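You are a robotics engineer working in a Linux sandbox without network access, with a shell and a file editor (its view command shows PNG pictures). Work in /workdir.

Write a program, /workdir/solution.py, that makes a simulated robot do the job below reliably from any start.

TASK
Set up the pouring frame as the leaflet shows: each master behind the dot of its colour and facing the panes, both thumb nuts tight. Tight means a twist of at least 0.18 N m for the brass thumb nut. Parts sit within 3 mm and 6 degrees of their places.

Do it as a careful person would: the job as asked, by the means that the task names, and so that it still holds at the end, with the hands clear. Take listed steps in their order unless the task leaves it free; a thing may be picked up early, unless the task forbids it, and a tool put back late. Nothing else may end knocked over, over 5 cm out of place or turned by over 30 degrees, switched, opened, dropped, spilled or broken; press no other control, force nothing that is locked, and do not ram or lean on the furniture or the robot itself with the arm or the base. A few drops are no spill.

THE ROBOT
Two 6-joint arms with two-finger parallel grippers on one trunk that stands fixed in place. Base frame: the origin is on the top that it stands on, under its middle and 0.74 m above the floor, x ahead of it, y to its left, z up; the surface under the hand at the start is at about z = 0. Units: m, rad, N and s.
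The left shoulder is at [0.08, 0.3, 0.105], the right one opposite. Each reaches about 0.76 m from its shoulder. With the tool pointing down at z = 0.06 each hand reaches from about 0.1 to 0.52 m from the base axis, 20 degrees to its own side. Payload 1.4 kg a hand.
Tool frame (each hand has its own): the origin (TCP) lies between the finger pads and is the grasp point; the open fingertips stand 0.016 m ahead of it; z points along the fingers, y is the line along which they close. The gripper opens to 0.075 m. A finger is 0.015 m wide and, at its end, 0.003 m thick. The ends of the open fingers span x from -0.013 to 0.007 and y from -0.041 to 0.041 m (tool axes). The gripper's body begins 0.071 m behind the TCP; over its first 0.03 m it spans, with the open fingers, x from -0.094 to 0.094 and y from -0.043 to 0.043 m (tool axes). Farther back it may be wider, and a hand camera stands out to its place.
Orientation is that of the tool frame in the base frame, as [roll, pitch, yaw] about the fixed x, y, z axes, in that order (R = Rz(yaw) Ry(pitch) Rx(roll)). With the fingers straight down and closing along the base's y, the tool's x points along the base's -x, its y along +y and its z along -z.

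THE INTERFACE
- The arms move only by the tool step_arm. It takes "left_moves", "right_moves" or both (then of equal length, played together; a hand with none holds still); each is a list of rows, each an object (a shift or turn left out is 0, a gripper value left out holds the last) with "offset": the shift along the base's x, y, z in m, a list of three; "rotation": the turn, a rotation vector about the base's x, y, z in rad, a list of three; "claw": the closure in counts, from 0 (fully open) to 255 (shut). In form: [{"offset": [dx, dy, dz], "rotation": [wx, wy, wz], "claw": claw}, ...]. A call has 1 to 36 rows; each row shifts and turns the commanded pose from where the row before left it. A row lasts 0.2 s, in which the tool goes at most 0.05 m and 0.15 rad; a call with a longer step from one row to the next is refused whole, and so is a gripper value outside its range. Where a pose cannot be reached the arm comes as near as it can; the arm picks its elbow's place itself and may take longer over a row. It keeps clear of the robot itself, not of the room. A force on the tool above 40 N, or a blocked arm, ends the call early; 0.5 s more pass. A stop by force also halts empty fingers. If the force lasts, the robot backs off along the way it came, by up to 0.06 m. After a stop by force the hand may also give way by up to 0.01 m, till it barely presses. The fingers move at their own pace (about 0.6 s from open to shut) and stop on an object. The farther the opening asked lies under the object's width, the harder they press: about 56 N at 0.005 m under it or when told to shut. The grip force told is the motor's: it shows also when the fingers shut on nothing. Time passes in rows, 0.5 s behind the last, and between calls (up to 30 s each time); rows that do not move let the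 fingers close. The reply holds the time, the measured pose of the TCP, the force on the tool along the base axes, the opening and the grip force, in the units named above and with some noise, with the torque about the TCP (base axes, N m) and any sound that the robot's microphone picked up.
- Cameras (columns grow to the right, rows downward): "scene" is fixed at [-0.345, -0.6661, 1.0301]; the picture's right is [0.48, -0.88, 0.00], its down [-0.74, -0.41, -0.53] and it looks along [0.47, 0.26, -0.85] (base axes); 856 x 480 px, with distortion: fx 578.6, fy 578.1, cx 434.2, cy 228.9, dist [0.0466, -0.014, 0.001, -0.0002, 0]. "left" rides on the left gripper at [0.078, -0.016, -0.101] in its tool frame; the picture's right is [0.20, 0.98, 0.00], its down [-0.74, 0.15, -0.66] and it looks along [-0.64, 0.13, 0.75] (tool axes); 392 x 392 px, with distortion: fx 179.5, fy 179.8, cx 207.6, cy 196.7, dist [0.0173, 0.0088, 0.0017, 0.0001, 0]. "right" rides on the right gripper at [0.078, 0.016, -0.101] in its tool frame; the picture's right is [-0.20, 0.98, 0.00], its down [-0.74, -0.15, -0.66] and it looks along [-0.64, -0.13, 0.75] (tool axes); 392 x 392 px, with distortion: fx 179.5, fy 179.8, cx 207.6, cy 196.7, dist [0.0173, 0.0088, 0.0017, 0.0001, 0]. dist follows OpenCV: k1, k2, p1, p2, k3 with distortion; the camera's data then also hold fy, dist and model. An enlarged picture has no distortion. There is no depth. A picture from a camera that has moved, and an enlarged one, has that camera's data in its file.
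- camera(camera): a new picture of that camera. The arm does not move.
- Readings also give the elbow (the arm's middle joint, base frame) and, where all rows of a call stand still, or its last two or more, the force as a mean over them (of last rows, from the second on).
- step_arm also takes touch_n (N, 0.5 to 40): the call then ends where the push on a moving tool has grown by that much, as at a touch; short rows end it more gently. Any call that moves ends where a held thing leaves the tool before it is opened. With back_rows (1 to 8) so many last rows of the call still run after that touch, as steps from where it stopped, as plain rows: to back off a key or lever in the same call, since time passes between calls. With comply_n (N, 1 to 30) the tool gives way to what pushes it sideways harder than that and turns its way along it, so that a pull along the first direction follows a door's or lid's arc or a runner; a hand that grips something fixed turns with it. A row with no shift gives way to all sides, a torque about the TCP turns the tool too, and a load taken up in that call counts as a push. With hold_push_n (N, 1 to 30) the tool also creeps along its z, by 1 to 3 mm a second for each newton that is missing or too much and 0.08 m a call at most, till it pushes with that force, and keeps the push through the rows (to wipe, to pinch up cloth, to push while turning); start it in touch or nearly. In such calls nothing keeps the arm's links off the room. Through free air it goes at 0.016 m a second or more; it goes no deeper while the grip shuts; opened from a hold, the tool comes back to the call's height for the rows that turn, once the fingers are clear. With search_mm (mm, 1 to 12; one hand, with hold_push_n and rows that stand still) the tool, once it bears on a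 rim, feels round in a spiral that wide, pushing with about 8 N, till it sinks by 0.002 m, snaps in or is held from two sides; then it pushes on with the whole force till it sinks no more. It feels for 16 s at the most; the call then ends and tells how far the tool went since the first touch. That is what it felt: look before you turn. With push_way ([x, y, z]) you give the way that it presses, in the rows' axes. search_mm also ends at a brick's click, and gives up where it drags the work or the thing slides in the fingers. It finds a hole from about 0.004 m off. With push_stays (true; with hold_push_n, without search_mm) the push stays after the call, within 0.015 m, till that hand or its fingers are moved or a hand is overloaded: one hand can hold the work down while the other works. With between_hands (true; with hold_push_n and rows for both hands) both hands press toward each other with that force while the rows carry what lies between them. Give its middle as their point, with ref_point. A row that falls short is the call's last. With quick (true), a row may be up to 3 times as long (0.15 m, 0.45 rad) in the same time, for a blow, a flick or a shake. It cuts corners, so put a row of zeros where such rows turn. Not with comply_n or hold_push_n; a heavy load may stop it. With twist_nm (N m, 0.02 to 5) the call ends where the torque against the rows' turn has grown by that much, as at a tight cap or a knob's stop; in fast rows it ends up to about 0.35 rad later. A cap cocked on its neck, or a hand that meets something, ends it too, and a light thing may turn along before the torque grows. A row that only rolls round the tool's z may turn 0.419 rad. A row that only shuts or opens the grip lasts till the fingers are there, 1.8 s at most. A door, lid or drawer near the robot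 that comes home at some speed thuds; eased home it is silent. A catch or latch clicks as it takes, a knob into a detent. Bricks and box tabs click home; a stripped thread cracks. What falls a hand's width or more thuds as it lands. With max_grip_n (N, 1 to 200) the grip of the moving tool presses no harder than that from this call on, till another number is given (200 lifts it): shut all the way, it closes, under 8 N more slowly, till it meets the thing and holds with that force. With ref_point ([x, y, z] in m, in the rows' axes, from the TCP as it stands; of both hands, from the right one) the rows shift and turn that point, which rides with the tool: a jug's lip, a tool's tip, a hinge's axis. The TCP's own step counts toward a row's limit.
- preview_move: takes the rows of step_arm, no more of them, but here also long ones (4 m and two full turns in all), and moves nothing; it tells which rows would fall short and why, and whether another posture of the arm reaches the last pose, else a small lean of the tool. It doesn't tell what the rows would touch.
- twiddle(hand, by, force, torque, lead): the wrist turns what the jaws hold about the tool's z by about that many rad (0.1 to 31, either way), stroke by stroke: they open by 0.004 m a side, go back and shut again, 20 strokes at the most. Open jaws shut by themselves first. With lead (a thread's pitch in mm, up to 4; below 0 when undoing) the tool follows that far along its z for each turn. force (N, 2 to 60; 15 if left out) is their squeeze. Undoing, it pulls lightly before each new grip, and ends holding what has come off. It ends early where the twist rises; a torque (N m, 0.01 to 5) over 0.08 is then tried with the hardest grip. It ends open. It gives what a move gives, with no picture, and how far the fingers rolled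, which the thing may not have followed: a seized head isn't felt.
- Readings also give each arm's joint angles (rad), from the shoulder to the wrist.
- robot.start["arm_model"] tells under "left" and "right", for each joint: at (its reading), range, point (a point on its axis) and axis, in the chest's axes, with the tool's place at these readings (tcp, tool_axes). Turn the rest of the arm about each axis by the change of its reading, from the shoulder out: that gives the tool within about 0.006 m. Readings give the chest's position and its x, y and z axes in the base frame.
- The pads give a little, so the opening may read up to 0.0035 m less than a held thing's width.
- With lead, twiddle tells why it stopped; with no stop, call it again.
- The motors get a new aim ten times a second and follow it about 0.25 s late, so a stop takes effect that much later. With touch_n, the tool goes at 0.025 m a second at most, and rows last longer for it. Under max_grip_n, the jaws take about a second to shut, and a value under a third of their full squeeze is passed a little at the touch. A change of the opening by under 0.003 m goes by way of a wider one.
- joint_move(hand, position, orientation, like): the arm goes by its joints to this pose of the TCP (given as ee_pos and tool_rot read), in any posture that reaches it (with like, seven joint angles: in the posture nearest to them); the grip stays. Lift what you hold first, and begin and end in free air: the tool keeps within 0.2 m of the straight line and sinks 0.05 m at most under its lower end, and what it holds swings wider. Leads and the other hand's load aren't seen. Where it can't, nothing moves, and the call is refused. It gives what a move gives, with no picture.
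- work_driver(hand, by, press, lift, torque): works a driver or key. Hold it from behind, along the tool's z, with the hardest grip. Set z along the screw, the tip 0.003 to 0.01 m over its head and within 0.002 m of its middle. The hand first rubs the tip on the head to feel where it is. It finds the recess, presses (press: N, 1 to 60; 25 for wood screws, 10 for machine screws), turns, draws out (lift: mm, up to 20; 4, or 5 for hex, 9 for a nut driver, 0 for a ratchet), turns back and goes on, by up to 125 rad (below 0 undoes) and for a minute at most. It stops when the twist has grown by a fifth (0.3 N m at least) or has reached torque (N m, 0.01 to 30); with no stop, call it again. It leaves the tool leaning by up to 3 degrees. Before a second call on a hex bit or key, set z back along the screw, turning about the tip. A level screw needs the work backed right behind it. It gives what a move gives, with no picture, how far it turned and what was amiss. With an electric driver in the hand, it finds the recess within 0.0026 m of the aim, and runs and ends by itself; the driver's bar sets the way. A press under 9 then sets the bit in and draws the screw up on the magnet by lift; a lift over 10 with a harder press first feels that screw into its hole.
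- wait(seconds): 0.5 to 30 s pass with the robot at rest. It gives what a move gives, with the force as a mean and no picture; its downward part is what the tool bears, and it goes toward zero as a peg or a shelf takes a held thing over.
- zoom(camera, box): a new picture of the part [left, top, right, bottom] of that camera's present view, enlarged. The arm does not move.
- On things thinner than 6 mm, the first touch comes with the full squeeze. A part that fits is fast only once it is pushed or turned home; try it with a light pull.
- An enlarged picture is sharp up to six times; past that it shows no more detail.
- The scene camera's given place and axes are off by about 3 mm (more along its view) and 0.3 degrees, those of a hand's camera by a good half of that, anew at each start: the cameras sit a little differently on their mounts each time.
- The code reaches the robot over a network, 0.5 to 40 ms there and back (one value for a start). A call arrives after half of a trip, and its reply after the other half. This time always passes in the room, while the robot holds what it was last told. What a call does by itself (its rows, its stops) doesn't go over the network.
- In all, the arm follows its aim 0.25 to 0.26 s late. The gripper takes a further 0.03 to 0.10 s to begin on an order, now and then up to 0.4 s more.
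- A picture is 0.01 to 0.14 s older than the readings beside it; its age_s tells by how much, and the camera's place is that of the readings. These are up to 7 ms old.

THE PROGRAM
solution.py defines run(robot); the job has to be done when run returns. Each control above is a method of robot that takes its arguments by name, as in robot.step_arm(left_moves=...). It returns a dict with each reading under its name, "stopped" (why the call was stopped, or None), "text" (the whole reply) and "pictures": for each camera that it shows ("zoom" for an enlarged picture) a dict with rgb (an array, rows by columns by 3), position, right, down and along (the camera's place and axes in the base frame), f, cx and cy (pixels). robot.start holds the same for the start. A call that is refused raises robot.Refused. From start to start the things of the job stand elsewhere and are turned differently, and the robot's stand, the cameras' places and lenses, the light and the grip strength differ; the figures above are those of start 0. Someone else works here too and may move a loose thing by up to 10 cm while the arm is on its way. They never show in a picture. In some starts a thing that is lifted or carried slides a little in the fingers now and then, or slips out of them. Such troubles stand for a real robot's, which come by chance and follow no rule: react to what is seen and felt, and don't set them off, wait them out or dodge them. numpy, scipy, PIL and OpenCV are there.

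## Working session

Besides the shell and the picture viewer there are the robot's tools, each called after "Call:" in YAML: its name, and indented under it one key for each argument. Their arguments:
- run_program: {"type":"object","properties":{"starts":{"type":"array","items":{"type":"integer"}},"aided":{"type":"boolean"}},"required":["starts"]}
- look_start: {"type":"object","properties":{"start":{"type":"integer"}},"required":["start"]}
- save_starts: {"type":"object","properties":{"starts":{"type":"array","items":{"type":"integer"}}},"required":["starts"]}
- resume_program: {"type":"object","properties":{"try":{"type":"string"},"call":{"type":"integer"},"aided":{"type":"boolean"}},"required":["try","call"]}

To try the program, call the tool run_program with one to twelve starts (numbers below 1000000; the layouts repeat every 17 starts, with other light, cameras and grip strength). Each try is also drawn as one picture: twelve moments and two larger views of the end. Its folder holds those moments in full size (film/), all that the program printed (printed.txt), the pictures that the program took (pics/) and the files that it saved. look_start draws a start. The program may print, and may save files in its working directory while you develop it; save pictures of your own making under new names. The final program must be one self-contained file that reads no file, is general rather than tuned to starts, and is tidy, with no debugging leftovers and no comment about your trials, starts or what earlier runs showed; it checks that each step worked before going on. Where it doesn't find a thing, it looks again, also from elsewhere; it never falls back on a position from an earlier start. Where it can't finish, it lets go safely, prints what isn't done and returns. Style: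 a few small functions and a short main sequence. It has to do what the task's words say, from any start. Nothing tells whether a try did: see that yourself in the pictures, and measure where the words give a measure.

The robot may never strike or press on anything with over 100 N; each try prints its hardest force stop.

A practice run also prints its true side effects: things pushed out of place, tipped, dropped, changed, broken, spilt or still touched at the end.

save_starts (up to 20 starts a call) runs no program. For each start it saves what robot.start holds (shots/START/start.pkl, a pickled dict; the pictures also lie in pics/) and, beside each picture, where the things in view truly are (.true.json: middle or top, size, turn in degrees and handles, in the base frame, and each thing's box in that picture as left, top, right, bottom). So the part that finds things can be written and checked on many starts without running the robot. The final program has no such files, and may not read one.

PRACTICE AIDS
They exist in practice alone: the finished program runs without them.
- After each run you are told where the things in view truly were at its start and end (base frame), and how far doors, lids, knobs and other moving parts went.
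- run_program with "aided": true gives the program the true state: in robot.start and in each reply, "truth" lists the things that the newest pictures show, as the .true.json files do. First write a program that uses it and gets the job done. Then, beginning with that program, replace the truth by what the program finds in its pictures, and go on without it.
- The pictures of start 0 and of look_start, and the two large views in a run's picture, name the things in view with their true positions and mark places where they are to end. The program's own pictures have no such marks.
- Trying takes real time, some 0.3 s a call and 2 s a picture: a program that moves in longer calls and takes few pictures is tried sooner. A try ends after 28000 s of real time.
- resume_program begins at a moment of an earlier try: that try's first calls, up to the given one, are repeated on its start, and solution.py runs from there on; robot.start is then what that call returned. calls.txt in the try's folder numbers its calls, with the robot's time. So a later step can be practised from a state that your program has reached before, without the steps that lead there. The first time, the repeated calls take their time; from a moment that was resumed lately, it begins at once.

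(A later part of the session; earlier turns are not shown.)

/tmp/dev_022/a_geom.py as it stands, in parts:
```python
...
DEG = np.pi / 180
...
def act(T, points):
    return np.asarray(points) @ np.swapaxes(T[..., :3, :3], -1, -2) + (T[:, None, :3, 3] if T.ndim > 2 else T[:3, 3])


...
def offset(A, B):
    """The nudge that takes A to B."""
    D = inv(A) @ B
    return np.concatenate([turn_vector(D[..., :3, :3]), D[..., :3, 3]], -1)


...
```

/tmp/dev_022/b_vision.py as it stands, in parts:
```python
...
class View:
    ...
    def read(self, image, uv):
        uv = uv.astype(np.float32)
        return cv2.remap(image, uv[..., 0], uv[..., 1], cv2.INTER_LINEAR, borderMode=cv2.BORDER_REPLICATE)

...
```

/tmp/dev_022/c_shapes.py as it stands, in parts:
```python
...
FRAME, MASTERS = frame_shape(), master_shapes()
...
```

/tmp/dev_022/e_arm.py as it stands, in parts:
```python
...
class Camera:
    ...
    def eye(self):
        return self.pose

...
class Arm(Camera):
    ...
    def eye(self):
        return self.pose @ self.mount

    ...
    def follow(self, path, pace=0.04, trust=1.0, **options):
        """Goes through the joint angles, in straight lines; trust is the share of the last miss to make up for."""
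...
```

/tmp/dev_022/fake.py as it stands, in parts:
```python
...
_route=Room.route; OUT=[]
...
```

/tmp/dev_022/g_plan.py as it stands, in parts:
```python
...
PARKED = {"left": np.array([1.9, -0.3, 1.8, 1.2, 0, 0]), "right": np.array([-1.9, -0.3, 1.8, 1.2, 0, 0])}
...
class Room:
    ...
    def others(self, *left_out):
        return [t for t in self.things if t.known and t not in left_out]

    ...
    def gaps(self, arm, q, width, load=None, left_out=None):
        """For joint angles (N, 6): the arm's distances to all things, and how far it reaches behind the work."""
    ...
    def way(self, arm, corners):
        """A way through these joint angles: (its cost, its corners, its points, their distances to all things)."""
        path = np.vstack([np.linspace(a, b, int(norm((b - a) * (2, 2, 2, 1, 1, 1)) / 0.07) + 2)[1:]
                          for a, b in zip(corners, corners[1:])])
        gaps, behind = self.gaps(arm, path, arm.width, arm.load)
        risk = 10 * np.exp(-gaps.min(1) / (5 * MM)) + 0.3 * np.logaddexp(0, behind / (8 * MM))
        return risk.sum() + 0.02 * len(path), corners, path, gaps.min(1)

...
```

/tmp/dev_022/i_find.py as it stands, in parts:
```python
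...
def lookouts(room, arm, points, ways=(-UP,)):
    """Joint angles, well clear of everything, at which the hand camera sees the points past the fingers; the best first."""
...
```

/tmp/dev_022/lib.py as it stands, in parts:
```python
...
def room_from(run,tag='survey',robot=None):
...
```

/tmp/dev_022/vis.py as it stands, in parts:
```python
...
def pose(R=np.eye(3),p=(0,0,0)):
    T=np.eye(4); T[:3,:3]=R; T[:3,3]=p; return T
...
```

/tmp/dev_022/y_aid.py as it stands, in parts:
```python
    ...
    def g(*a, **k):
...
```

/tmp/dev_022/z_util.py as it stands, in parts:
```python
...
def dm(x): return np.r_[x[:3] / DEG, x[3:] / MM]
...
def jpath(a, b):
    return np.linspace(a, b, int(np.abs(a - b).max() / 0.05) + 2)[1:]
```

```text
truly, at the start (base frame, m): pouring frame middle [0.312, 0.089, 0.056], turned -87.0 degrees; brass sprue former middle [0.14, -0.232, 0.011], turned -148.0 degrees; silver signet master middle [0.333, -0.224, 0.026], turned -88.0 degrees; brass sprue former middle [0.395, 0.052, 0.011], turned 115.0 degrees; gold band master middle [0.329, -0.136, 0.025], turned -88.0 degrees; brass sprue former middle [0.207, -0.063, 0.011], turned -109.0 degrees; copper stone master middle [0.335, -0.268, 0.029], turned -88.0 degrees; brass sprue former middle [0.12, -0.137, 0.011], turned -31.0 degrees; teal heart master middle [0.331, -0.18, 0.025], turned -88.0 degrees; aluminium divider middle [0.279, 0.283, 0.044], turned 5.0 degrees; aluminium divider middle [0.334, 0.288, 0.044], turned 5.0 degrees; aluminium divider middle [0.388, 0.293, 0.044], turned 5.0 degrees; clear pane middle [0.428, -0.221, 0.04], turned -85.0 degrees; clear pane middle [0.469, -0.218, 0.04], turned -85.0 degrees; blue top plate middle [0.447, 0.07, 0.005],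 turned -90.0 degrees; brass thumb nut middle [0.269, -0.33, 0.008], turned -117.0 degrees
truly, at the end (base frame, m): pouring frame middle [0.312, 0.089, 0.056], turned -87.0 degrees; silver signet master middle [0.333, -0.224, 0.026], turned -88.0 degrees; brass sprue former middle [0.395, 0.052, 0.011], turned 115.0 degrees; gold band master middle [0.329, -0.136, 0.025], turned -88.0 degrees; brass sprue former middle [0.232, -0.007, 0.008], turned -95.0 degrees; copper stone master middle [0.335, -0.268, 0.029], turned -88.0 degrees; brass sprue former middle [0.12, -0.137, 0.011], turned -31.0 degrees; teal heart master middle [0.331, -0.18, 0.025], turned -88.0 degrees; aluminium divider middle [0.279, 0.283, 0.044], turned 5.0 degrees; aluminium divider middle [0.334, 0.288, 0.044], turned 5.0 degrees; aluminium divider middle [0.388, 0.293, 0.044], turned 5.0 degrees; clear pane middle [0.428, -0.221, 0.04], turned -85.0 degrees; clear pane middle [0.469, -0.218, 0.04], turned -85.0 degrees; blue top plate middle [0.447, 0.07, 0.005], turned -90.0 degrees; brass thumb nut middle [0.269, -0.33, 0.008], turned -117.0 degrees; brass thumb nut middle [0.332, -0.375, 0.008], turned -99.0 degrees
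Traceback (most recent call last):
  File "solution.py", line 1995, in run
    _run2(robot)
    ~~~~~^^^^^^^
  File "solution.py", line 1926, in run
    _run(Watch(robot)); save(ROOM[0], 'end'); log('END', LAST.get('time_s'))
    ~~~~^^^^^^^^^^^^^^
  File "solution.py", line 1808, in run
    assemble(room)
    ~~~~~~~~^^^^^^
  File "solution.py", line 1968, in assemble
    fit_next(room); break
    ~~~~~~~~^^^^^^
  File "solution.py", line 1854, in g
    try: r = f(*a, **k)
             ~^^^^^^^^^
  File "solution.py", line 1739, in fit_next
    pick(room, arm, part, grip)
    ~~~~^^^^^^^^^^^^^^^^^^^^^^^
  File "solution.py", line 1854, in g
    try: r = f(*a, **k)
             ~^^^^^^^^^
  File "solution.py", line 1132, in pick
    locate(room, arm, part, again)
    ~~~~~~^^^^^^^^^^^^^^^^^^^^^^^^
  File "solution.py", line 854, in locate
    elif not is_seen(room, arm, part, (5 if again or part.fallen else 20) * MM):
             ~~~~~~~^^^^^^^^^^^^^^^^^^^^^^^^^^^^^^^^^^^^^^^^^^^^^^^^^^^^^^^^^^^
  File "solution.py", line 839, in is_seen
    T, _, met = match(arm, part.shape, [guess] + [part.pose] * part.rescued, doubt, reach, room.screens(part))
                                                 ~~~~~~~~~~~~^~~~~~~~~~~~~~
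TypeError: can't multiply sequence by non-int of type 'numpy.bool'

start 4: the program crashed; ended at 343 s after 142 calls; force stops 0; side effects: none; picture: runs/022_start4/film.png
truly, at the start (base frame, m): pouring frame middle [0.346, 0.177, 0.056], turned -95.0 degrees; brass sprue former middle [0.519, -0.187, 0.011], turned 146.0 degrees; silver signet master middle [0.315, -0.101, 0.026], turned -85.0 degrees; brass sprue former middle [0.13, -0.09, 0.011], turned -171.0 degrees; gold band master middle [0.308, -0.014, 0.025], turned -85.0 degrees; brass sprue former middle [0.24, 0.11, 0.011], turned -81.0 degrees; copper stone master middle [0.319, -0.145, 0.029], turned -85.0 degrees; brass sprue former middle [0.165, 0.092, 0.011], turned -11.0 degrees; teal heart master middle [0.312, -0.057, 0.025], turned -85.0 degrees; aluminium divider middle [0.341, 0.39, 0.044], turned -11.0 degrees; aluminium divider middle [0.395, 0.38, 0.044], turned -11.0 degrees; aluminium divider middle [0.449, 0.369, 0.044], turned -11.0 degrees; clear pane middle [0.388, -0.1, 0.04], turned -94.0 degrees; clear pane middle [0.43, -0.104, 0.04], turned -94.0 degrees; blue top plate middle [0.468, 0.189, 0.005], turned -89.0 degrees; brass thumb nut middle [0.131, -0.157, 0.008], turned -117.0 degrees
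truly, at the end (base frame, m): pouring frame middle [0.346, 0.177, 0.056], turned -95.0 degrees; brass sprue former middle [0.519, -0.187, 0.011], turned 146.0 degrees; brass sprue former middle [0.13, -0.09, 0.011], turned -171.0 degrees; gold band master middle [0.308, -0.014, 0.025], turned -85.0 degrees; brass sprue former middle [0.24, 0.11, 0.011], turned -81.0 degrees; brass sprue former middle [0.349, 0.202, 0.02], turned 28.0 degrees; aluminium divider middle [0.341, 0.39, 0.044], turned -11.0 degrees; aluminium divider middle [0.395, 0.38, 0.044], turned -11.0 degrees; aluminium divider middle [0.449, 0.369, 0.044], turned -11.0 degrees; clear pane middle [0.388, -0.1, 0.04], turned -94.0 degrees; clear pane middle [0.43, -0.104, 0.04], turned -94.0 degrees; blue top plate middle [0.468, 0.189, 0.005], turned -89.0 degrees; brass thumb nut middle [0.131, -0.157, 0.008], turned -117.0 degrees; brass thumb nut middle [0.211, -0.268, 0.008], turned -52.0 degrees; divider board middle [0.395, 0.38, 0.008], turned -101.0 degrees; pouring frame leaflet middle [0.608, 0.175, 0.133], turned -89.0 degrees
Traceback (most recent call last):
  File "solution.py", line 1995, in run
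    _run2(robot)
    ~~~~~^^^^^^^
  File "solution.py", line 1926, in run
    _run(Watch(robot)); save(ROOM[0], 'end'); log('END', LAST.get('time_s'))
    ~~~~^^^^^^^^^^^^^^
  File "solution.py", line 1808, in run
    assemble(room)
    ~~~~~~~~^^^^^^
  File "solution.py", line 1968, in assemble
    fit_next(room); break
    ~~~~~~~~^^^^^^
  File "solution.py", line 1854, in g
    try: r = f(*a, **k)
             ~^^^^^^^^^
  File "solution.py", line 1741, in fit_next
    confirm(room, arm, part)
    ~~~~~~~^^^^^^^^^^^^^^^^^
  File "solution.py", line 1854, in g
    try: r = f(*a, **k)
             ~^^^^^^^^^
  File "solution.py", line 1726, in confirm
    if not (is_seen(room, arm, part, 5 * MM) or is_seen_from_above(room, arm, part)):
            ~~~~~~~^^^^^^^^^^^^^^^^^^^^^^^^^
  File "solution.py", line 839, in is_seen
    T, _, met = match(arm, part.shape, [guess] + [part.pose] * part.rescued, doubt, reach, room.screens(part))
                                                 ~~~~~~~~~~~~^~~~~~~~~~~~~~
TypeError: can't multiply sequence by non-int of type 'numpy.bool'

start 11: the program crashed; ended at 458 s after 171 calls; force stops 0; side effects: none; picture: runs/022_start11/film.png
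truly, at the start (base frame, m): pouring frame middle [0.346, 0.172, 0.056], turned -85.0 degrees; brass sprue former middle [0.492, -0.081, 0.011], turned -37.0 degrees; silver signet master middle [0.31, -0.09, 0.026], turned -86.0 degrees; brass sprue former middle [0.254, 0.218, 0.011], turned 93.0 degrees; gold band master middle [0.303, -0.002, 0.025], turned -86.0 degrees; brass sprue former middle [0.264, 0.137, 0.011], turned -39.0 degrees; copper stone master middle [0.314, -0.134, 0.029], turned -86.0 degrees; brass sprue former middle [0.189, -0.026, 0.011], turned -39.0 degrees; teal heart master middle [0.307, -0.046, 0.025], turned -86.0 degrees; aluminium divider middle [0.287, 0.388, 0.044], turned 7.0 degrees; aluminium divider middle [0.342, 0.395, 0.044], turned 7.0 degrees; clear pane middle [0.397, -0.107, 0.04], turned -92.0 degrees; clear pane middle [0.439, -0.109, 0.04], turned -92.0 degrees; blue top plate middle [0.455, 0.197, 0.005], turned -93.0 degrees; brass thumb nut middle [0.268, -0.215, 0.008], turned 146.0 degrees; brass thumb nut middle [0.331, -0.257, 0.008], turned 57.0 degrees
truly, at the end (base frame, m): pouring frame middle [0.346, 0.172, 0.056], turned -85.0 degrees; brass sprue former middle [0.492, -0.081, 0.011], turned -37.0 degrees; silver signet master middle [0.31, -0.09, 0.026], turned -86.0 degrees; brass sprue former middle [0.254, 0.218, 0.011], turned 93.0 degrees; gold band master middle [0.303, -0.002, 0.025], turned -86.0 degrees; brass sprue former middle [0.264, 0.137, 0.011], turned -39.0 degrees; copper stone master middle [0.314, -0.134, 0.029], turned -86.0 degrees; brass sprue former middle [0.343, 0.197, 0.02], turned 42.0 degrees; teal heart master middle [0.307, -0.046, 0.025], turned -86.0 degrees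; aluminium divider middle [0.232, 0.382, 0.044], turned 7.0 degrees; aluminium divider middle [0.287, 0.388, 0.044], turned 7.0 degrees; aluminium divider middle [0.342, 0.395, 0.044], turned 7.0 degrees; clear pane middle [0.397, -0.107, 0.04], turned -92.0 degrees; clear pane middle [0.439, -0.109, 0.04], turned -92.0 degrees; blue top plate middle [0.455, 0.197, 0.005], turned -93.0 degrees; brass thumb nut middle [0.268, -0.215, 0.008], turned 146.0 degrees
Traceback (most recent call last):
  File "solution.py", line 1995, in run
    _run2(robot)
    ~~~~~^^^^^^^
  File "solution.py", line 1926, in run
    _run(Watch(robot)); save(ROOM[0], 'end'); log('END', LAST.get('time_s'))
    ~~~~^^^^^^^^^^^^^^
  File "solution.py", line 1808, in run
    assemble(room)
    ~~~~~~~~^^^^^^
  File "solution.py", line 1968, in assemble
    fit_next(room); break
    ~~~~~~~~^^^^^^
  File "solution.py", line 1854, in g
    try: r = f(*a, **k)
             ~^^^^^^^^^
  File "solution.py", line 1741, in fit_next
    confirm(room, arm, part)
    ~~~~~~~^^^^^^^^^^^^^^^^^
  File "solution.py", line 1854, in g
    try: r = f(*a, **k)
             ~^^^^^^^^^
  File "solution.py", line 1726, in confirm
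    if not (is_seen(room, arm, part, 5 * MM) or is_seen_from_above(room, arm, part)):
            ~~~~~~~^^^^^^^^^^^^^^^^^^^^^^^^^
  File "solution.py", line 839, in is_seen
    T, _, met = match(arm, part.shape, [guess] + [part.pose] * part.rescued, doubt, reach, room.screens(part))
                                                 ~~~~~~~~~~~~^~~~~~~~~~~~~~
TypeError: can't multiply sequence by non-int of type 'numpy.bool'

start 65: the program crashed; ended at 434 s after 170 calls; force stops 0; side effects: none; picture: runs/022_start65/film.png
truly, at the start (base frame, m): pouring frame middle [0.33, 0.171, 0.056], turned -92.0 degrees; brass sprue former middle [0.507, -0.139, 0.011], turned -141.0 degrees; silver signet master middle [0.3, -0.096, 0.026], turned -93.0 degrees; brass sprue former middle [0.061, -0.164, 0.011], turned -115.0 degrees; gold band master middle [0.305, -0.009, 0.025], turned -93.0 degrees; brass sprue former middle [0.497, 0.013, 0.011], turned -115.0 degrees; copper stone master middle [0.298, -0.14, 0.029], turned -93.0 degrees; brass sprue former middle [0.448, -0.297, 0.011], turned 174.0 degrees; teal heart master middle [0.303, -0.052, 0.025], turned -93.0 degrees; aluminium divider middle [0.249, 0.378, 0.044], turned -21.0 degrees; aluminium divider middle [0.3, 0.359, 0.044], turned -21.0 degrees; clear pane middle [0.385, -0.091, 0.04], turned -95.0 degrees; clear pane middle [0.427, -0.095, 0.04], turned -95.0 degrees; blue top plate middle [0.473, 0.205, 0.005], turned -91.0 degrees; brass thumb nut middle [0.241, -0.265, 0.008], turned 68.0 degrees; brass thumb nut middle [0.279, -0.206, 0.008], turned -106.0 degrees
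truly, at the end (base frame, m): pouring frame middle [0.33, 0.171, 0.056], turned -92.0 degrees; brass sprue former middle [0.507, -0.139, 0.011], turned -141.0 degrees; silver signet master middle [0.3, -0.096, 0.026], turned -93.0 degrees; brass sprue former middle [0.061, -0.164, 0.011], turned -115.0 degrees; brass sprue former middle [0.497, 0.013, 0.011], turned -115.0 degrees; copper stone master middle [0.298, -0.14, 0.029], turned -93.0 degrees; brass sprue former middle [0.331, 0.196, 0.02], turned -144.0 degrees; aluminium divider middle [0.197, 0.398, 0.044], turned -21.0 degrees; aluminium divider middle [0.249, 0.378, 0.044], turned -21.0 degrees; aluminium divider middle [0.3, 0.359, 0.044], turned -21.0 degrees; clear pane middle [0.385, -0.091, 0.04], turned -95.0 degrees; clear pane middle [0.427, -0.095, 0.04], turned -95.0 degrees; blue top plate middle [0.473, 0.205, 0.005], turned -91.0 degrees; brass thumb nut middle [0.241, -0.265, 0.008], turned 68.0 degrees; brass thumb nut middle [0.279, -0.206, 0.008], turned -106.0 degrees; divider board middle [0.249, 0.378, 0.008], turned -111.0 degrees
Traceback (most recent call last):
  File "solution.py", line 1995, in run
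    _run2(robot)
    ~~~~~^^^^^^^
  File "solution.py", line 1926, in run
    _run(Watch(robot)); save(ROOM[0], 'end'); log('END', LAST.get('time_s'))
    ~~~~^^^^^^^^^^^^^^
  File "solution.py", line 1808, in run
    assemble(room)
    ~~~~~~~~^^^^^^
  File "solution.py", line 1957, in assemble
    if not PLAN: return _assemble(room)
                        ~~~~~~~~~^^^^^^
  File "solution.py", line 1780, in assemble
    persist(room, fit_next)
    ~~~~~~~^^^^^^^^^^^^^^^^
  File "solution.py", line 1764, in persist
    step(room, *args)
    ~~~~^^^^^^^^^^^^^
  File "solution.py", line 1854, in g
    try: r = f(*a, **k)
             ~^^^^^^^^^
  File "solution.py", line 1741, in fit_next
    confirm(room, arm, part)
    ~~~~~~~^^^^^^^^^^^^^^^^^
  File "solution.py", line 1854, in g
    try: r = f(*a, **k)
             ~^^^^^^^^^
  File "solution.py", line 1726, in confirm
    if not (is_seen(room, arm, part, 5 * MM) or is_seen_from_above(room, arm, part)):
            ~~~~~~~^^^^^^^^^^^^^^^^^^^^^^^^^
  File "solution.py", line 839, in is_seen
    T, _, met = match(arm, part.shape, [guess] + [part.pose] * part.rescued, doubt, reach, room.screens(part))
                                                 ~~~~~~~~~~~~^~~~~~~~~~~~~~
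TypeError: can't multiply sequence by non-int of type 'numpy.bool'

start 68: the program crashed; ended at 382 s after 157 calls; force stops 0; side effects: none; picture: runs/022_start68/film.png
truly, at the start (base frame, m): pouring frame middle [0.26, -0.265, 0.056], turned -87.0 degrees; brass sprue former middle [0.051, -0.441, 0.011], turned -60.0 degrees; silver signet master middle [0.263, -0.589, 0.026], turned -86.0 degrees; brass sprue former middle [0.106, -0.666, 0.011], turned 41.0 degrees; gold band master middle [0.257, -0.501, 0.025], turned -86.0 degrees; brass sprue former middle [0.422, -0.74, 0.011], turned -14.0 degrees; copper stone master middle [0.267, -0.633, 0.029], turned -86.0 degrees; brass sprue former middle [0.048, -0.511, 0.011], turned -15.0 degrees; teal heart master middle [0.26, -0.545, 0.025], turned -86.0 degrees; aluminium divider middle [0.273, -0.068, 0.044], turned 6.0 degrees; aluminium divider middle [0.328, -0.062, 0.044], turned 6.0 degrees; clear pane middle [0.355, -0.584, 0.04], turned -90.0 degrees; clear pane middle [0.397, -0.585, 0.04], turned -90.0 degrees; blue top plate middle [0.378, -0.325, 0.005], turned -98.0 degrees; brass thumb nut middle [0.216, -0.706, 0.008], turned -89.0 degrees; brass thumb nut middle [0.265, -0.721, 0.008], turned -31.0 degrees
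truly, at the end (base frame, m): pouring frame middle [0.26, -0.265, 0.056], turned -87.0 degrees; brass sprue former middle [0.051, -0.441, 0.011], turned -60.0 degrees; silver signet master middle [0.263, -0.589, 0.026], turned -86.0 degrees; brass sprue former middle [0.106, -0.666, 0.011], turned 41.0 degrees; gold band master middle [0.257, -0.501, 0.025], turned -86.0 degrees; brass sprue former middle [0.422, -0.74, 0.011], turned -14.0 degrees; copper stone master middle [0.267, -0.633, 0.029], turned -86.0 degrees; brass sprue former middle [0.262, -0.29, 0.02], turned 92.0 degrees; teal heart master middle [0.26, -0.545, 0.025], turned -86.0 degrees; aluminium divider middle [0.273, -0.068, 0.044], turned 6.0 degrees; aluminium divider middle [0.328, -0.062, 0.044], turned 6.0 degrees; aluminium divider middle [0.382, -0.056, 0.044], turned 6.0 degrees; clear pane middle [0.355, -0.584, 0.04], turned -90.0 degrees; clear pane middle [0.397, -0.585, 0.04], turned -90.0 degrees; blue top plate middle [0.378, -0.325, 0.005], turned -98.0 degrees; brass thumb nut middle [0.216, -0.706, 0.008], turned -89.0 degrees
Traceback (most recent call last):
  File "solution.py", line 1995, in run
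    _run2(robot)
    ~~~~~^^^^^^^
  File "solution.py", line 1926, in run
    _run(Watch(robot)); save(ROOM[0], 'end'); log('END', LAST.get('time_s'))
    ~~~~^^^^^^^^^^^^^^
  File "solution.py", line 1808, in run
    assemble(room)
    ~~~~~~~~^^^^^^
  File "solution.py", line 1957, in assemble
    if not PLAN: return _assemble(room)
                        ~~~~~~~~~^^^^^^
  File "solution.py", line 1780, in assemble
    persist(room, fit_next)
    ~~~~~~~^^^^^^^^^^^^^^^^
  File "solution.py", line 1764, in persist
    step(room, *args)
    ~~~~^^^^^^^^^^^^^
  File "solution.py", line 1854, in g
    try: r = f(*a, **k)
             ~^^^^^^^^^
  File "solution.py", line 1741, in fit_next
    confirm(room, arm, part)
    ~~~~~~~^^^^^^^^^^^^^^^^^
  File "solution.py", line 1854, in g
    try: r = f(*a, **k)
             ~^^^^^^^^^
  File "solution.py", line 1726, in confirm
    if not (is_seen(room, arm, part, 5 * MM) or is_seen_from_above(room, arm, part)):
            ~~~~~~~^^^^^^^^^^^^^^^^^^^^^^^^^
  File "solution.py", line 839, in is_seen
    T, _, met = match(arm, part.shape, [guess] + [part.pose] * part.rescued, doubt, reach, room.screens(part))
                                                 ~~~~~~~~~~~~^~~~~~~~~~~~~~
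TypeError: can't multiply sequence by non-int of type 'numpy.bool'

start 71: the program ran to its end; ended at 148 s after 45 calls; force stops 0; side effects: none; picture: runs/022_start71/film.png
truly, at the start (base frame, m): pouring frame middle [0.331, 0.064, 0.056], turned -95.0 degrees; brass sprue former middle [0.323, -0.41, 0.011], turned 168.0 degrees; silver signet master middle [0.317, -0.232, 0.026], turned -90.0 degrees; brass sprue former middle [0.408, -0.428, 0.011], turned 30.0 degrees; brass sprue former middle [0.119, -0.136, 0.011], turned -43.0 degrees; copper stone master middle [0.317, -0.276, 0.029], turned -90.0 degrees; brass sprue former middle [0.531, -0.251, 0.011], turned 89.0 degrees; teal heart master middle [0.317, -0.188, 0.025], turned -90.0 degrees; aluminium divider middle [0.254, 0.296, 0.044], turned -18.0 degrees; aluminium divider middle [0.306, 0.279, 0.044], turned -18.0 degrees; aluminium divider middle [0.358, 0.262, 0.044], turned -18.0 degrees; clear pane middle [0.397, -0.213, 0.04], turned -87.0 degrees; clear pane middle [0.439, -0.21, 0.04], turned -87.0 degrees; blue top plate middle [0.432, 0.038, 0.005], turned -88.0 degrees; brass thumb nut middle [0.238, -0.367, 0.008], turned 64.0 degrees; brass thumb nut middle [0.288, -0.359, 0.008], turned -77.0 degrees
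truly, at the end (base frame, m): pouring frame middle [0.331, 0.064, 0.056], turned -95.0 degrees; brass sprue former middle [0.323, -0.41, 0.011], turned 168.0 degrees; silver signet master middle [0.317, -0.232, 0.026], turned -90.0 degrees; brass sprue former middle [0.408, -0.428, 0.011], turned 30.0 degrees; gold band master middle [0.317, -0.144, 0.025], turned -90.0 degrees; brass sprue former middle [0.119, -0.136, 0.011], turned -43.0 degrees; copper stone master middle [0.317, -0.276, 0.029], turned -90.0 degrees; brass sprue former middle [0.531, -0.251, 0.011], turned 89.0 degrees; teal heart master middle [0.317, -0.188, 0.025], turned -90.0 degrees; aluminium divider middle [0.254, 0.296, 0.044], turned -18.0 degrees; aluminium divider middle [0.306, 0.279, 0.044], turned -18.0 degrees; aluminium divider middle [0.358, 0.262, 0.044], turned -18.0 degrees; clear pane middle [0.397, -0.213, 0.04], turned -87.0 degrees; clear pane middle [0.439, -0.21, 0.04], turned -87.0 degrees; blue top plate middle [0.432, 0.038, 0.005], turned -88.0 degrees; brass thumb nut middle [0.238, -0.367, 0.008], turned 64.0 degrees
Stopped, as no clear way for the right arm. Not done: 4 x former, 3 x divider, 2 x pane, 1 x plate, 2 x nut, master colours, tightening the nuts.

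start 60: the program crashed; ended at 299 s after 134 calls; force stops 0; side effects: none; picture: runs/022_start60/film.png
truly, at the start (base frame, m): pouring frame middle [0.354, -0.017, 0.056], turned -87.0 degrees; brass sprue former middle [0.271, -0.129, 0.011], turned -107.0 degrees; silver signet master middle [0.247, -0.337, 0.026], turned -77.0 degrees; brass sprue former middle [0.454, -0.124, 0.011], turned 8.0 degrees; gold band master middle [0.228, -0.251, 0.025], turned -77.0 degrees; brass sprue former middle [0.383, -0.523, 0.011], turned -169.0 degrees; copper stone master middle [0.256, -0.38, 0.029], turned -77.0 degrees; brass sprue former middle [0.211, -0.07, 0.011], turned -159.0 degrees; teal heart master middle [0.237, -0.294, 0.025], turned -77.0 degrees; aluminium divider middle [0.149, 0.131, 0.044], turned -32.0 degrees; aluminium divider middle [0.195, 0.102, 0.044], turned -32.0 degrees; aluminium divider middle [0.242, 0.073, 0.044], turned -32.0 degrees; clear pane middle [0.391, -0.322, 0.04], turned -80.0 degrees; clear pane middle [0.432, -0.315, 0.04], turned -80.0 degrees; blue top plate middle [0.47, 0.038, 0.005], turned -95.0 degrees; brass thumb nut middle [0.196, -0.462, 0.008], turned -117.0 degrees
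truly, at the end (base frame, m): pouring frame middle [0.354, -0.017, 0.056], turned -87.0 degrees; silver signet master middle [0.247, -0.337, 0.026], turned -77.0 degrees; brass sprue former middle [0.454, -0.124, 0.011], turned 8.0 degrees; gold band master middle [0.228, -0.251, 0.025], turned -77.0 degrees; brass sprue former middle [0.383, -0.523, 0.011], turned -169.0 degrees; copper stone master middle [0.256, -0.38, 0.029], turned -77.0 degrees; brass sprue former middle [0.353, 0.008, 0.02], turned 23.0 degrees; teal heart master middle [0.237, -0.294, 0.025], turned -77.0 degrees; aluminium divider middle [0.195, 0.102, 0.044], turned -32.0 degrees; aluminium divider middle [0.242, 0.073, 0.044], turned -32.0 degrees; clear pane middle [0.391, -0.322, 0.04], turned -80.0 degrees; clear pane middle [0.432, -0.315, 0.04], turned -80.0 degrees; blue top plate middle [0.47, 0.038, 0.005], turned -95.0 degrees; brass thumb nut middle [0.196, -0.462, 0.008], turned -117.0 degrees; brass thumb nut middle [0.412, -0.467, 0.008], turned -92.0 degrees; divider board middle [0.195, 0.102, 0.008], turned -122.0 degrees
Traceback (most recent call last):
  File "solution.py", line 1995, in run
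    _run2(robot)
    ~~~~~^^^^^^^
  File "solution.py", line 1926, in run
    _run(Watch(robot)); save(ROOM[0], 'end'); log('END', LAST.get('time_s'))
    ~~~~^^^^^^^^^^^^^^
  File "solution.py", line 1808, in run
    assemble(room)
    ~~~~~~~~^^^^^^
  File "solution.py", line 1957, in assemble
    if not PLAN: return _assemble(room)
                        ~~~~~~~~~^^^^^^
  File "solution.py", line 1780, in assemble
    persist(room, fit_next)
    ~~~~~~~^^^^^^^^^^^^^^^^
  File "solution.py", line 1764, in persist
    step(room, *args)
    ~~~~^^^^^^^^^^^^^
  File "solution.py", line 1854, in g
    try: r = f(*a, **k)
             ~^^^^^^^^^
  File "solution.py", line 1741, in fit_next
    confirm(room, arm, part)
    ~~~~~~~^^^^^^^^^^^^^^^^^
  File "solution.py", line 1854, in g
    try: r = f(*a, **k)
             ~^^^^^^^^^
  File "solution.py", line 1726, in confirm
    if not (is_seen(room, arm, part, 5 * MM) or is_seen_from_above(room, arm, part)):
            ~~~~~~~^^^^^^^^^^^^^^^^^^^^^^^^^
  File "solution.py", line 839, in is_seen
    T, _, met = match(arm, part.shape, [guess] + [part.pose] * part.rescued, doubt, reach, room.screens(part))
                                                 ~~~~~~~~~~~~^~~~~~~~~~~~~~
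TypeError: can't multiply sequence by non-int of type 'numpy.bool'

start 66: the program crashed; ended at 351 s after 143 calls; force stops 0; side effects: none; picture: runs/022_start66/film.png
truly, at the start (base frame, m): pouring frame middle [0.357, -0.026, 0.056], turned -87.0 degrees; brass sprue former middle [0.472, -0.075, 0.011], turned -34.0 degrees; silver signet master middle [0.317, -0.298, 0.026], turned -92.0 degrees; brass sprue former middle [0.122, -0.196, 0.011], turned -25.0 degrees; gold band master middle [0.32, -0.21, 0.025], turned -92.0 degrees; brass sprue former middle [0.194, -0.22, 0.011], turned 87.0 degrees; copper stone master middle [0.316, -0.342, 0.029], turned -92.0 degrees; brass sprue former middle [0.455, -0.127, 0.011], turned 121.0 degrees; teal heart master middle [0.319, -0.254, 0.025], turned -92.0 degrees; aluminium divider middle [0.354, 0.171, 0.044], turned 7.0 degrees; aluminium divider middle [0.409, 0.178, 0.044], turned 7.0 degrees; aluminium divider middle [0.463, 0.185, 0.044], turned 7.0 degrees; clear pane middle [0.4, -0.325, 0.04], turned -94.0 degrees; clear pane middle [0.442, -0.328, 0.04], turned -94.0 degrees; blue top plate middle [0.163, -0.005, 0.005], turned 69.0 degrees; brass thumb nut middle [0.16, -0.411, 0.008], turned -57.0 degrees
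truly, at the end (base frame, m): pouring frame middle [0.357, -0.026, 0.056], turned -87.0 degrees; brass sprue former middle [0.472, -0.075, 0.011], turned -34.0 degrees; silver signet master middle [0.317, -0.298, 0.026], turned -92.0 degrees; brass sprue former middle [0.122, -0.196, 0.011], turned -25.0 degrees; gold band master middle [0.32, -0.21, 0.025], turned -92.0 degrees; brass sprue former middle [0.194, -0.22, 0.011], turned 87.0 degrees; copper stone master middle [0.316, -0.342, 0.029], turned -92.0 degrees; brass sprue former middle [0.358, -0.051, 0.02], turned 34.0 degrees; teal heart master middle [0.319, -0.254, 0.025], turned -92.0 degrees; aluminium divider middle [0.354, 0.171, 0.044], turned 7.0 degrees; aluminium divider middle [0.409, 0.178, 0.044], turned 7.0 degrees; aluminium divider middle [0.463, 0.185, 0.044], turned 7.0 degrees; clear pane middle [0.4, -0.325, 0.04], turned -94.0 degrees; clear pane middle [0.442, -0.328, 0.04], turned -94.0 degrees; blue top plate middle [0.163, -0.005, 0.005], turned 69.0 degrees; brass thumb nut middle [0.16, -0.411, 0.008], turned -57.0 degrees
Traceback (most recent call last):
  File "solution.py", line 1995, in run
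    _run2(robot)
    ~~~~~^^^^^^^
  File "solution.py", line 1926, in run
    _run(Watch(robot)); save(ROOM[0], 'end'); log('END', LAST.get('time_s'))
    ~~~~^^^^^^^^^^^^^^
  File "solution.py", line 1808, in run
    assemble(room)
    ~~~~~~~~^^^^^^
  File "solution.py", line 1957, in assemble
    if not PLAN: return _assemble(room)
                        ~~~~~~~~~^^^^^^
  File "solution.py", line 1780, in assemble
    persist(room, fit_next)
    ~~~~~~~^^^^^^^^^^^^^^^^
  File "solution.py", line 1764, in persist
    step(room, *args)
    ~~~~^^^^^^^^^^^^^
  File "solution.py", line 1854, in g
    try: r = f(*a, **k)
             ~^^^^^^^^^
  File "solution.py", line 1741, in fit_next
    confirm(room, arm, part)
    ~~~~~~~^^^^^^^^^^^^^^^^^
  File "solution.py", line 1854, in g
    try: r = f(*a, **k)
             ~^^^^^^^^^
  File "solution.py", line 1726, in confirm
    if not (is_seen(room, arm, part, 5 * MM) or is_seen_from_above(room, arm, part)):
            ~~~~~~~^^^^^^^^^^^^^^^^^^^^^^^^^
  File "solution.py", line 839, in is_seen
    T, _, met = match(arm, part.shape, [guess] + [part.pose] * part.rescued, doubt, reach, room.screens(part))
                                                 ~~~~~~~~~~~~^~~~~~~~~~~~~~
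TypeError: can't multiply sequence by non-int of type 'numpy.bool'

start 63: the program crashed; ended at 365 s after 137 calls; force stops 0; side effects: none; picture: runs/022_start63/film.png
truly, at the start (base frame, m): pouring frame middle [0.36, 0.134, 0.056], turned -89.0 degrees; brass sprue former middle [0.499, 0.138, 0.011], turned 51.0 degrees; silver signet master middle [0.316, -0.167, 0.026], turned -90.0 degrees; brass sprue former middle [0.262, 0.109, 0.011], turned 18.0 degrees; gold band master middle [0.316, -0.079, 0.025], turned -90.0 degrees; brass sprue former middle [0.284, 0.006, 0.011], turned 105.0 degrees; copper stone master middle [0.316, -0.211, 0.029], turned -90.0 degrees; brass sprue former middle [0.203, -0.073, 0.011], turned 42.0 degrees; teal heart master middle [0.316, -0.123, 0.025], turned -90.0 degrees; aluminium divider middle [0.165, 0.235, 0.044], turned -32.0 degrees; aluminium divider middle [0.212, 0.206, 0.044], turned -32.0 degrees; aluminium divider middle [0.258, 0.177, 0.044], turned -32.0 degrees; clear pane middle [0.402, -0.191, 0.04], turned -101.0 degrees; clear pane middle [0.443, -0.199, 0.04], turned -101.0 degrees; blue top plate middle [0.447, 0.12, 0.005], turned -90.0 degrees; brass thumb nut middle [0.139, -0.192, 0.008], turned -87.0 degrees
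truly, at the end (base frame, m): pouring frame middle [0.36, 0.134, 0.056], turned -89.0 degrees; brass sprue former middle [0.499, 0.138, 0.011], turned 51.0 degrees; silver signet master middle [0.316, -0.167, 0.026], turned -90.0 degrees; brass sprue former middle [0.359, 0.158, 0.02], turned 139.0 degrees; gold band master middle [0.316, -0.079, 0.025], turned -90.0 degrees; brass sprue former middle [0.284, 0.006, 0.011], turned 105.0 degrees; copper stone master middle [0.316, -0.211, 0.029], turned -90.0 degrees; brass sprue former middle [0.203, -0.073, 0.011], turned 42.0 degrees; teal heart master middle [0.316, -0.123, 0.025], turned -90.0 degrees; aluminium divider middle [0.165, 0.235, 0.044], turned -32.0 degrees; aluminium divider middle [0.212, 0.206, 0.044], turned -32.0 degrees; aluminium divider middle [0.258, 0.177, 0.044], turned -32.0 degrees; clear pane middle [0.402, -0.191, 0.04], turned -101.0 degrees; clear pane middle [0.443, -0.199, 0.04], turned -101.0 degrees; blue top plate middle [0.447, 0.12, 0.005], turned -90.0 degrees; brass thumb nut middle [0.139, -0.192, 0.008], turned -87.0 degrees
Traceback (most recent call last):
  File "solution.py", line 1995, in run
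    _run2(robot)
    ~~~~~^^^^^^^
  File "solution.py", line 1926, in run
    _run(Watch(robot)); save(ROOM[0], 'end'); log('END', LAST.get('time_s'))
    ~~~~^^^^^^^^^^^^^^
  File "solution.py", line 1808, in run
    assemble(room)
    ~~~~~~~~^^^^^^
  File "solution.py", line 1957, in assemble
    if not PLAN: return _assemble(room)
                        ~~~~~~~~~^^^^^^
  File "solution.py", line 1780, in assemble
    persist(room, fit_next)
    ~~~~~~~^^^^^^^^^^^^^^^^
  File "solution.py", line 1764, in persist
    step(room, *args)
    ~~~~^^^^^^^^^^^^^
  File "solution.py", line 1854, in g
    try: r = f(*a, **k)
             ~^^^^^^^^^
  File "solution.py", line 1741, in fit_next
    confirm(room, arm, part)
    ~~~~~~~^^^^^^^^^^^^^^^^^
  File "solution.py", line 1854, in g
    try: r = f(*a, **k)
             ~^^^^^^^^^
  File "solution.py", line 1726, in confirm
    if not (is_seen(room, arm, part, 5 * MM) or is_seen_from_above(room, arm, part)):
            ~~~~~~~^^^^^^^^^^^^^^^^^^^^^^^^^
  File "solution.py", line 839, in is_seen
    T, _, met = match(arm, part.shape, [guess] + [part.pose] * part.rescued, doubt, reach, room.screens(part))
                                                 ~~~~~~~~~~~~^~~~~~~~~~~~~~
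TypeError: can't multiply sequence by non-int of type 'numpy.bool'
```

```bash
cd /workdir; grep -v TRUTH runs/022_start71/log.txt | cut -c1-170 | tail -30; cat dev/lib.py; cat runs/022_start71/calls.txt | tail -8 | cut -c1-200
```

```text
PLAN {}
  NOTE {'left hand out of reach, approached as far as the arm can': 'row 2 (row 2: joint 4 at its end (1 is at the shoulder); short by 0.009 m and 0.0 rad)'}
  NOTE {'right hand out of reach, approached as far as the arm can': 'row 2 (row 2: joint 4 at its end (1 is at the shoulder); short by 0.009 m and 0.0 rad)'}
   #1 right FRAME met 0.74 [ -0.7   0.7   1.6  -3.5   5.9 -18.6] at [316.  51.  -1.]
   #2 right FRAME met 0.73 [  2.8  -0.1   2.    2.5  -5.  -17.1] at [320.  49.   0.]
   #3 right FRAME met 0.54 [ -1.4   0.    1.5  -3.1   7.3 -19.2] at [317. 101.  -2.]
   #4 right FRAME met 0.35 [ -0.5   0.9   2.    2.2  -3.1 -13.9] at [320.  94.   4.]
   #5 right FRAME met 0.59 [-3.6  3.2  1.8 -0.2  4.4 -9.7] at [317.  -1.   8.]
   #6 right FRAME met 0.49 [ 2.   0.1  1.8 -0.5 -4.4 -8.7] at [320.  -3.   9.]
   #7 right FRAME met 0.47 [-1.4 -1.6  0.   2.7  3.7 -5.4] at [318.  58.  12.]
   #8 right FRAME met 0.49 [ 1.7  1.6 -0.1 -2.8 -3.9 -5.5] at [322.  57.  12.]
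   #9 right FRAME met 0.45 [-2.9  0.5 -1.9  3.6  2.4 -9.7] at [323.   6.   8.]
   #10 right FRAME met 0.40 [ 0.4 -1.  -1.  -2.5 -1.5 -6.9] at [325.   3.  11.]
   #11 right FRAME met 0.36 [  1.    1.8  -0.4   4.3   0.7 -10.6] at [321. 102.   7.]
   #12 right FRAME met 0.38 [-1.7  0.3 -0.2 -4.   1.7 -6.8] at [324.  98.  11.]
   #13 right FRAME met 0.25 [-0.8  0.  -7.3 -3.7  3.7  5.4] at [ 273. -436.   23.]
   #14 right FRAME met 0.30 [ -0.7   1.6 -10.8   8.   -2.5  -4.6] at [ 272. -440.   13.]
   #15 left FRAME met 0.94 [ 1.  -0.8 -0.2 -1.  -2.8 -4.7] at [324.  66.  13.]
   #16 left FRAME met 0.87 [-1.   0.8 -0.2  1.   2.7 -4.7] at [327.  64.  13.]
   #17 right FRAME met 0.92 [-6.1 -2.9 -2.9 -2.3 -3.7  7.2] at [361.  37.  24.]
   #18 right FRAME met 0.81 [ 6.2  2.9 -2.9  2.3  3.8  7.1] at [364.  35.  25.]
   #19 right FRAME met 0.83 [-4.5 -3.6  4.8 25.8 -8.5  5. ] at [348.  57.  22.]
!! TROUBLE no clear way for the right arm in move t 112.3
END 148.3
import sys,os,pickle; sys.path.insert(0,'/workdir/dev')
from build import src,ALL
from mont import mont
os.chdir('/tmp'); exec(src(ALL+['z_util'])); os.chdir('/workdir')
def mkview(rgb,f,c,T): return View(dict(rgb=rgb,f=f,cx=c[0],cy=c[1],right=T[:3,0],down=T[:3,1],along=T[:3,2],position=T[:3,3]))
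def stream(path):
    with open(path,'rb') as f:
        n=0
        while True:
            try: r=pickle.load(f)
            except EOFError: return
            n+=1
            name,png,ff,c,eye,guess,doubt,reach,turns,screens,T,met=r[:12]; n=r[12] if len(r)>12 else n
            yield dict(n=n,name=name,png=png,f=ff,c=c,eye=eye,guess=guess,doubt=doubt,reach=reach,turns=turns,screens=screens,T=T,met=met)
def sview(r):
    v=mkview(cv2.imdecode(r['png'],1),r['f'],r['c'],r['eye']); v.screens=[((globals().get(a) or MASTERS[a]),b,MM) for a,b in r['screens']]; return v
def room_from(run,tag='survey',robot=None):
    st=pickle.load(open(f'/workdir/runs/{run}/state_{tag}.pkl','rb'))
    start=pickle.load(open('/workdir/shots/%d/start.pkl'%(int(run.split('start')[1])%17),'rb'))
    robot=robot(start) if robot else type('R',(),dict(start=start))
    room=Room(robot); room.back,room.dots=st['back'],st['dots']
    for t,(n,met,h,seat,anchor) in zip(room.things,st['things']):
        t.met,t.seat,t.anchor=met,seat,anchor; t.holder=None if h is None else [x for x in room.things+room.arms if x.name==h][0]
    for t in room.things:
        if t.holder and 'board' in t.holder.name: t.home=Place(t.holder,t.anchor,.011)
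    for a,(si,x,m,aim) in zip(room.arms,st['arms']): a.truth.sightings,a.mount=si,m; a.truth.adopt(x)
    return room
import glob,json
def wides(run):
    for p in sorted(glob.glob(f'runs/{run}/pics/*_zoom.json')):
        j=json.load(open(p))
        if j['f']<215 or j['f']<640 and j['position'][2]>.9:
            j['rgb']=cv2.imread(p[:-4]+'png')[:,:,::-1].copy(); yield p,View(j)
class Cam:
    def __init__(s,r): s.eye=r['eye']
    def screens(s): return []
def rematch(r,shape,guesses,doubt,reach):
    v=sview(r); scr=[(a,r['eye']@b) for a,b,_ in v.screens]
    return match(Cam(r),shape,guesses,doubt,reach,scr,[v])
def crop(r,sh,T,size=.024,px=300):
    v=sview(r); C=inv(r['eye'])@T; c=v.pixels(act(C,sh.middle)); h=v.f*size/norm(act(C,sh.middle)); k=int(np.ceil(px/2/h))
    return [cv2.resize(cv2.getRectSubPix(im,(int(2*h*k),)*2,tuple(c*k)),(px,px)) for im in (cv2.resize(v.rgb[:,:,::-1].copy(),None,fx=k,fy=k,interpolation=cv2.INTER_CUBIC),overlay(v,sh,C,k))]
38 112.3 s zoom
39 115.6 s zoom
40 117.0 s zoom
41 119.5 s step_arm
42 122.0 s step_arm
43 133.9 s step_arm
44 141.6 s step_arm
45 148.3 s step_arm
```

View /workdir/runs/022_start71/film.png

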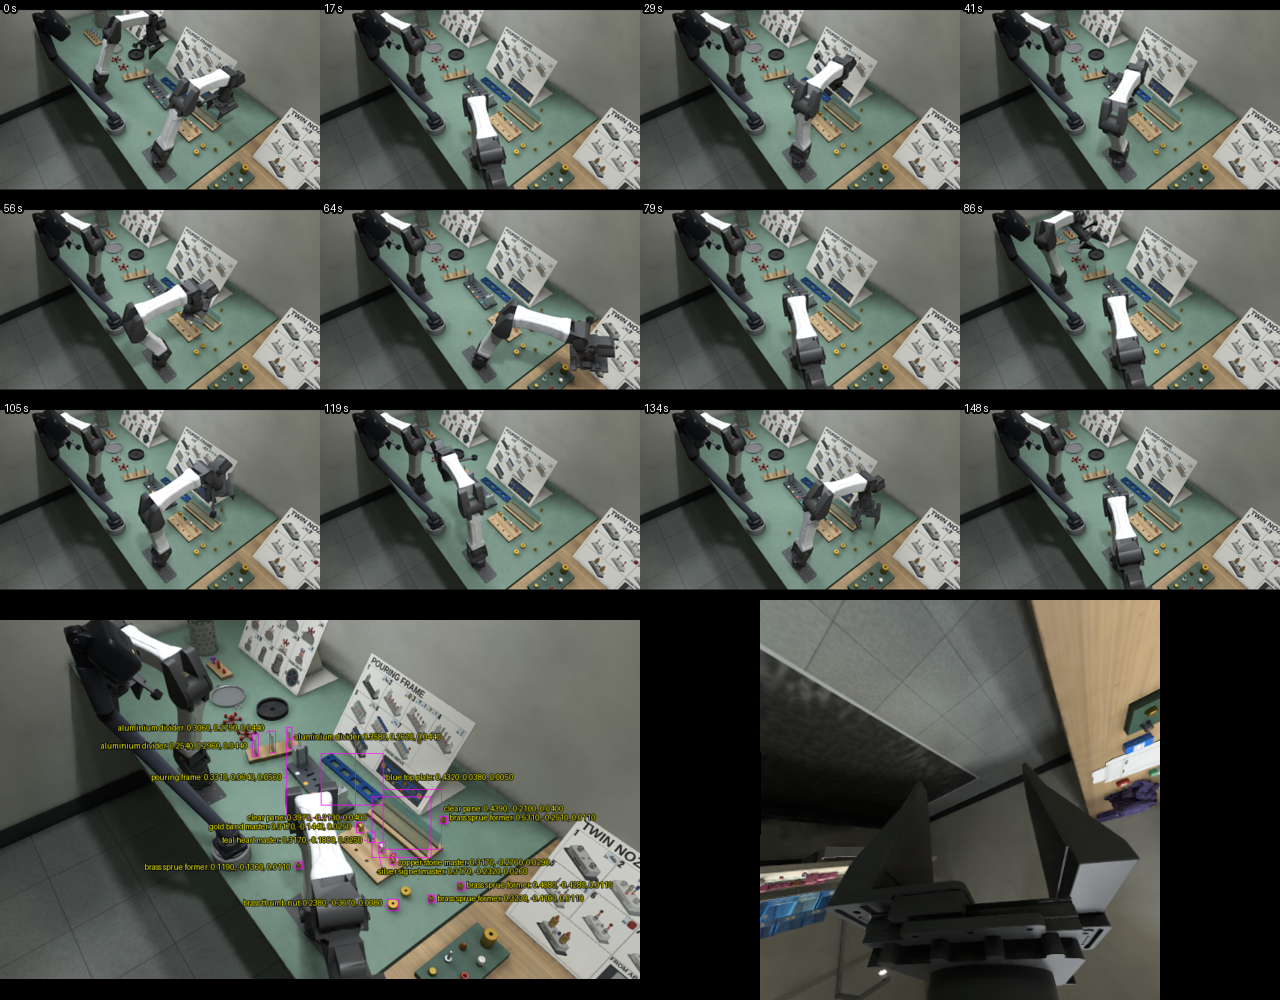

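```bash
cd /workdir; cat > /tmp/r71.py <<'EOF'
exec(open('/workdir/dev/fake.py').read().split("if __name__")[0])
room=room_from('022_start71','end',robot=Fake); arm=room.arms[1]
print(len(arm.truth.sightings), (arm.truth.x).round(1)); print(dm(offset(np.eye(4),arm.truth.stand)), arm.truth.offsets/DEG)
qs=[s[0] for s in arm.truth.sightings]; print(np.array(qs))
room.arms[0].follow(jpath(room.arms[0].q,PARKED['left'])); arm.follow(jpath(arm.q,qs[-1]))
corners=act(room.frame.anchor,FRAME.boxes[0])
choices=lookouts(room,arm,corners)[:80]; print(len(choices))
goal=choices[norm((choices[:, None] - [qs[0],qs[-1]]) * (2, 2, 2, 2, 1.5, 0.7), axis=2).min(1).argmax()]
print(goal)
names=['table','p0','p1','p2','o1','o2','o3','baseL','footL','baseR','footR']+[t.name for t in room.others(arm.load) for _ in t.shape.boxes]+['own']
print(room.others(), arm.width)
for g_ in [goal]+list(choices[:80:8]):
  w=room.way(arm,[arm.q,g_]); g=room.gaps(arm,w[2],arm.width)[0]; print(g_, names[g.min(0).argmin()], (g.min(1)*1e3).round()[::6])
  try: p,pace=_route(room,arm,g_); print('  ok',pace.min())
  except Trouble as e: print('  ',e)
EOF
python3 /tmp/r71.py
```

```text
2 [-0.5 -0.1 -0.3 -0.6 -0.9  2.8 -0.  -0.1 -0.   0.   0.1  0.2 -1.5  0.8  0.  -0.  -0.   0.2 -0.  -0.  -0. ]
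[   0.02   -0.42    0.     30.6  -284.62    0.39] [-1.6  -0.12 -0.47 -1.94 -1.72  5.59]
[[ 1.36  0.11  1.35  1.16  0.38 -1.65]
 [ 1.36  0.11  1.35  1.16  0.38 -1.65]]
80
[ 0.08 -0.19  1.95  1.19 -0.76  1.78]
[<__main__.Thing object at 0x7f99cee24050>] 0.075
[ 0.08 -0.19  1.95  1.19 -0.76  1.78] p2 [ 4.  7.  8.  8. 15. 21. 27. 31. 34. 35. 34. 32.]
   no clear way for the right arm
[ 0.43  0.48  0.99  1.33 -0.63  0.94] p2 [ 5. 14. 25. 38. 40. 40. 40. 40. 40.]
  ok 0.008
[ 0.56  0.17  1.44  1.06 -0.46  1.14] p2 [ 4. 10. 15. 21. 27. 32. 38. 40.]
   no clear way for the right arm
[ 0.4   0.41  1.24  1.25 -0.43  0.4 ] p2 [ 5. 15. 28. 40. 40. 39. 34. 40.]
  ok 0.008
[ 0.51 -0.19  1.43  1.33 -0.33  0.31] p2 [ 4.  5.  9. 21. 30. 38. 40.]
   no clear way for the right arm
[ 0.33 -0.2   1.93  1.05 -0.58  1.09] p2 [ 4.  6.  6. 12. 21. 28. 34. 38. 40. 40.]
   no clear way for the right arm
[ 0.35 -0.22  1.64  1.26 -0.32  0.24] p2 [ 4.  6. 10. 22. 31. 38. 40. 40.]
   no clear way for the right arm
[ 0.83 -0.61  2.19  0.77 -0.    1.34] p2 [ 3.  5. 25. 40. 40. 40. 33. 29. 23. 40.]
   no clear way for the right arm
[ 0.28 -0.12  1.95  1.18 -0.71  1.05] p2 [ 4.  7.  9.  9. 13. 19. 24. 29. 31. 33.]
   no clear way for the right arm
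[ 0.82 -0.24  1.58  1.19  0.16  0.7 ] p2 [ 3.  3. 13. 26. 39. 40. 40.]
   no clear way for the right arm
[ 0.46  0.33  1.32  0.88 -0.82  1.57] p2 [ 4. 11. 18. 27. 36. 40. 40. 40. 40. 40.]
   no clear way for the right arm
```

```bash
cd /workdir; cat >> /tmp/r71.py <<'EOF'
print('----')
w=room.way(arm,[arm.q,arm.q,goal]); print((w[3]*1e3).round(1)[:20], w[0])
w=room.way(arm,[arm.q,arm.q,choices[8]]); print((w[3]*1e3).round(1)[:20], w[0])
print(arm.pose[:3,3], arm.eye[:3,3])
EOF
python3 /tmp/r71.py | sed -n '/----/,$p'
```

```text
----
[3.3 3.9 4.5 5.1 5.5 6.  6.4 6.7 7.  7.3 7.5 7.7 7.8 7.8 7.9 7.8 7.8 7.6 7.5 7.6] 65.24959356061396
[ 3.3  4.2  5.   5.9  6.8  7.7  8.6  9.6 10.5 11.4 12.3 13.3 14.2 15.1 16.1 17.  18.  19.  19.9 20.9] 32.36811987005017
[0.22 0.08 0.27] [ 0.24 -0.01  0.37]
```

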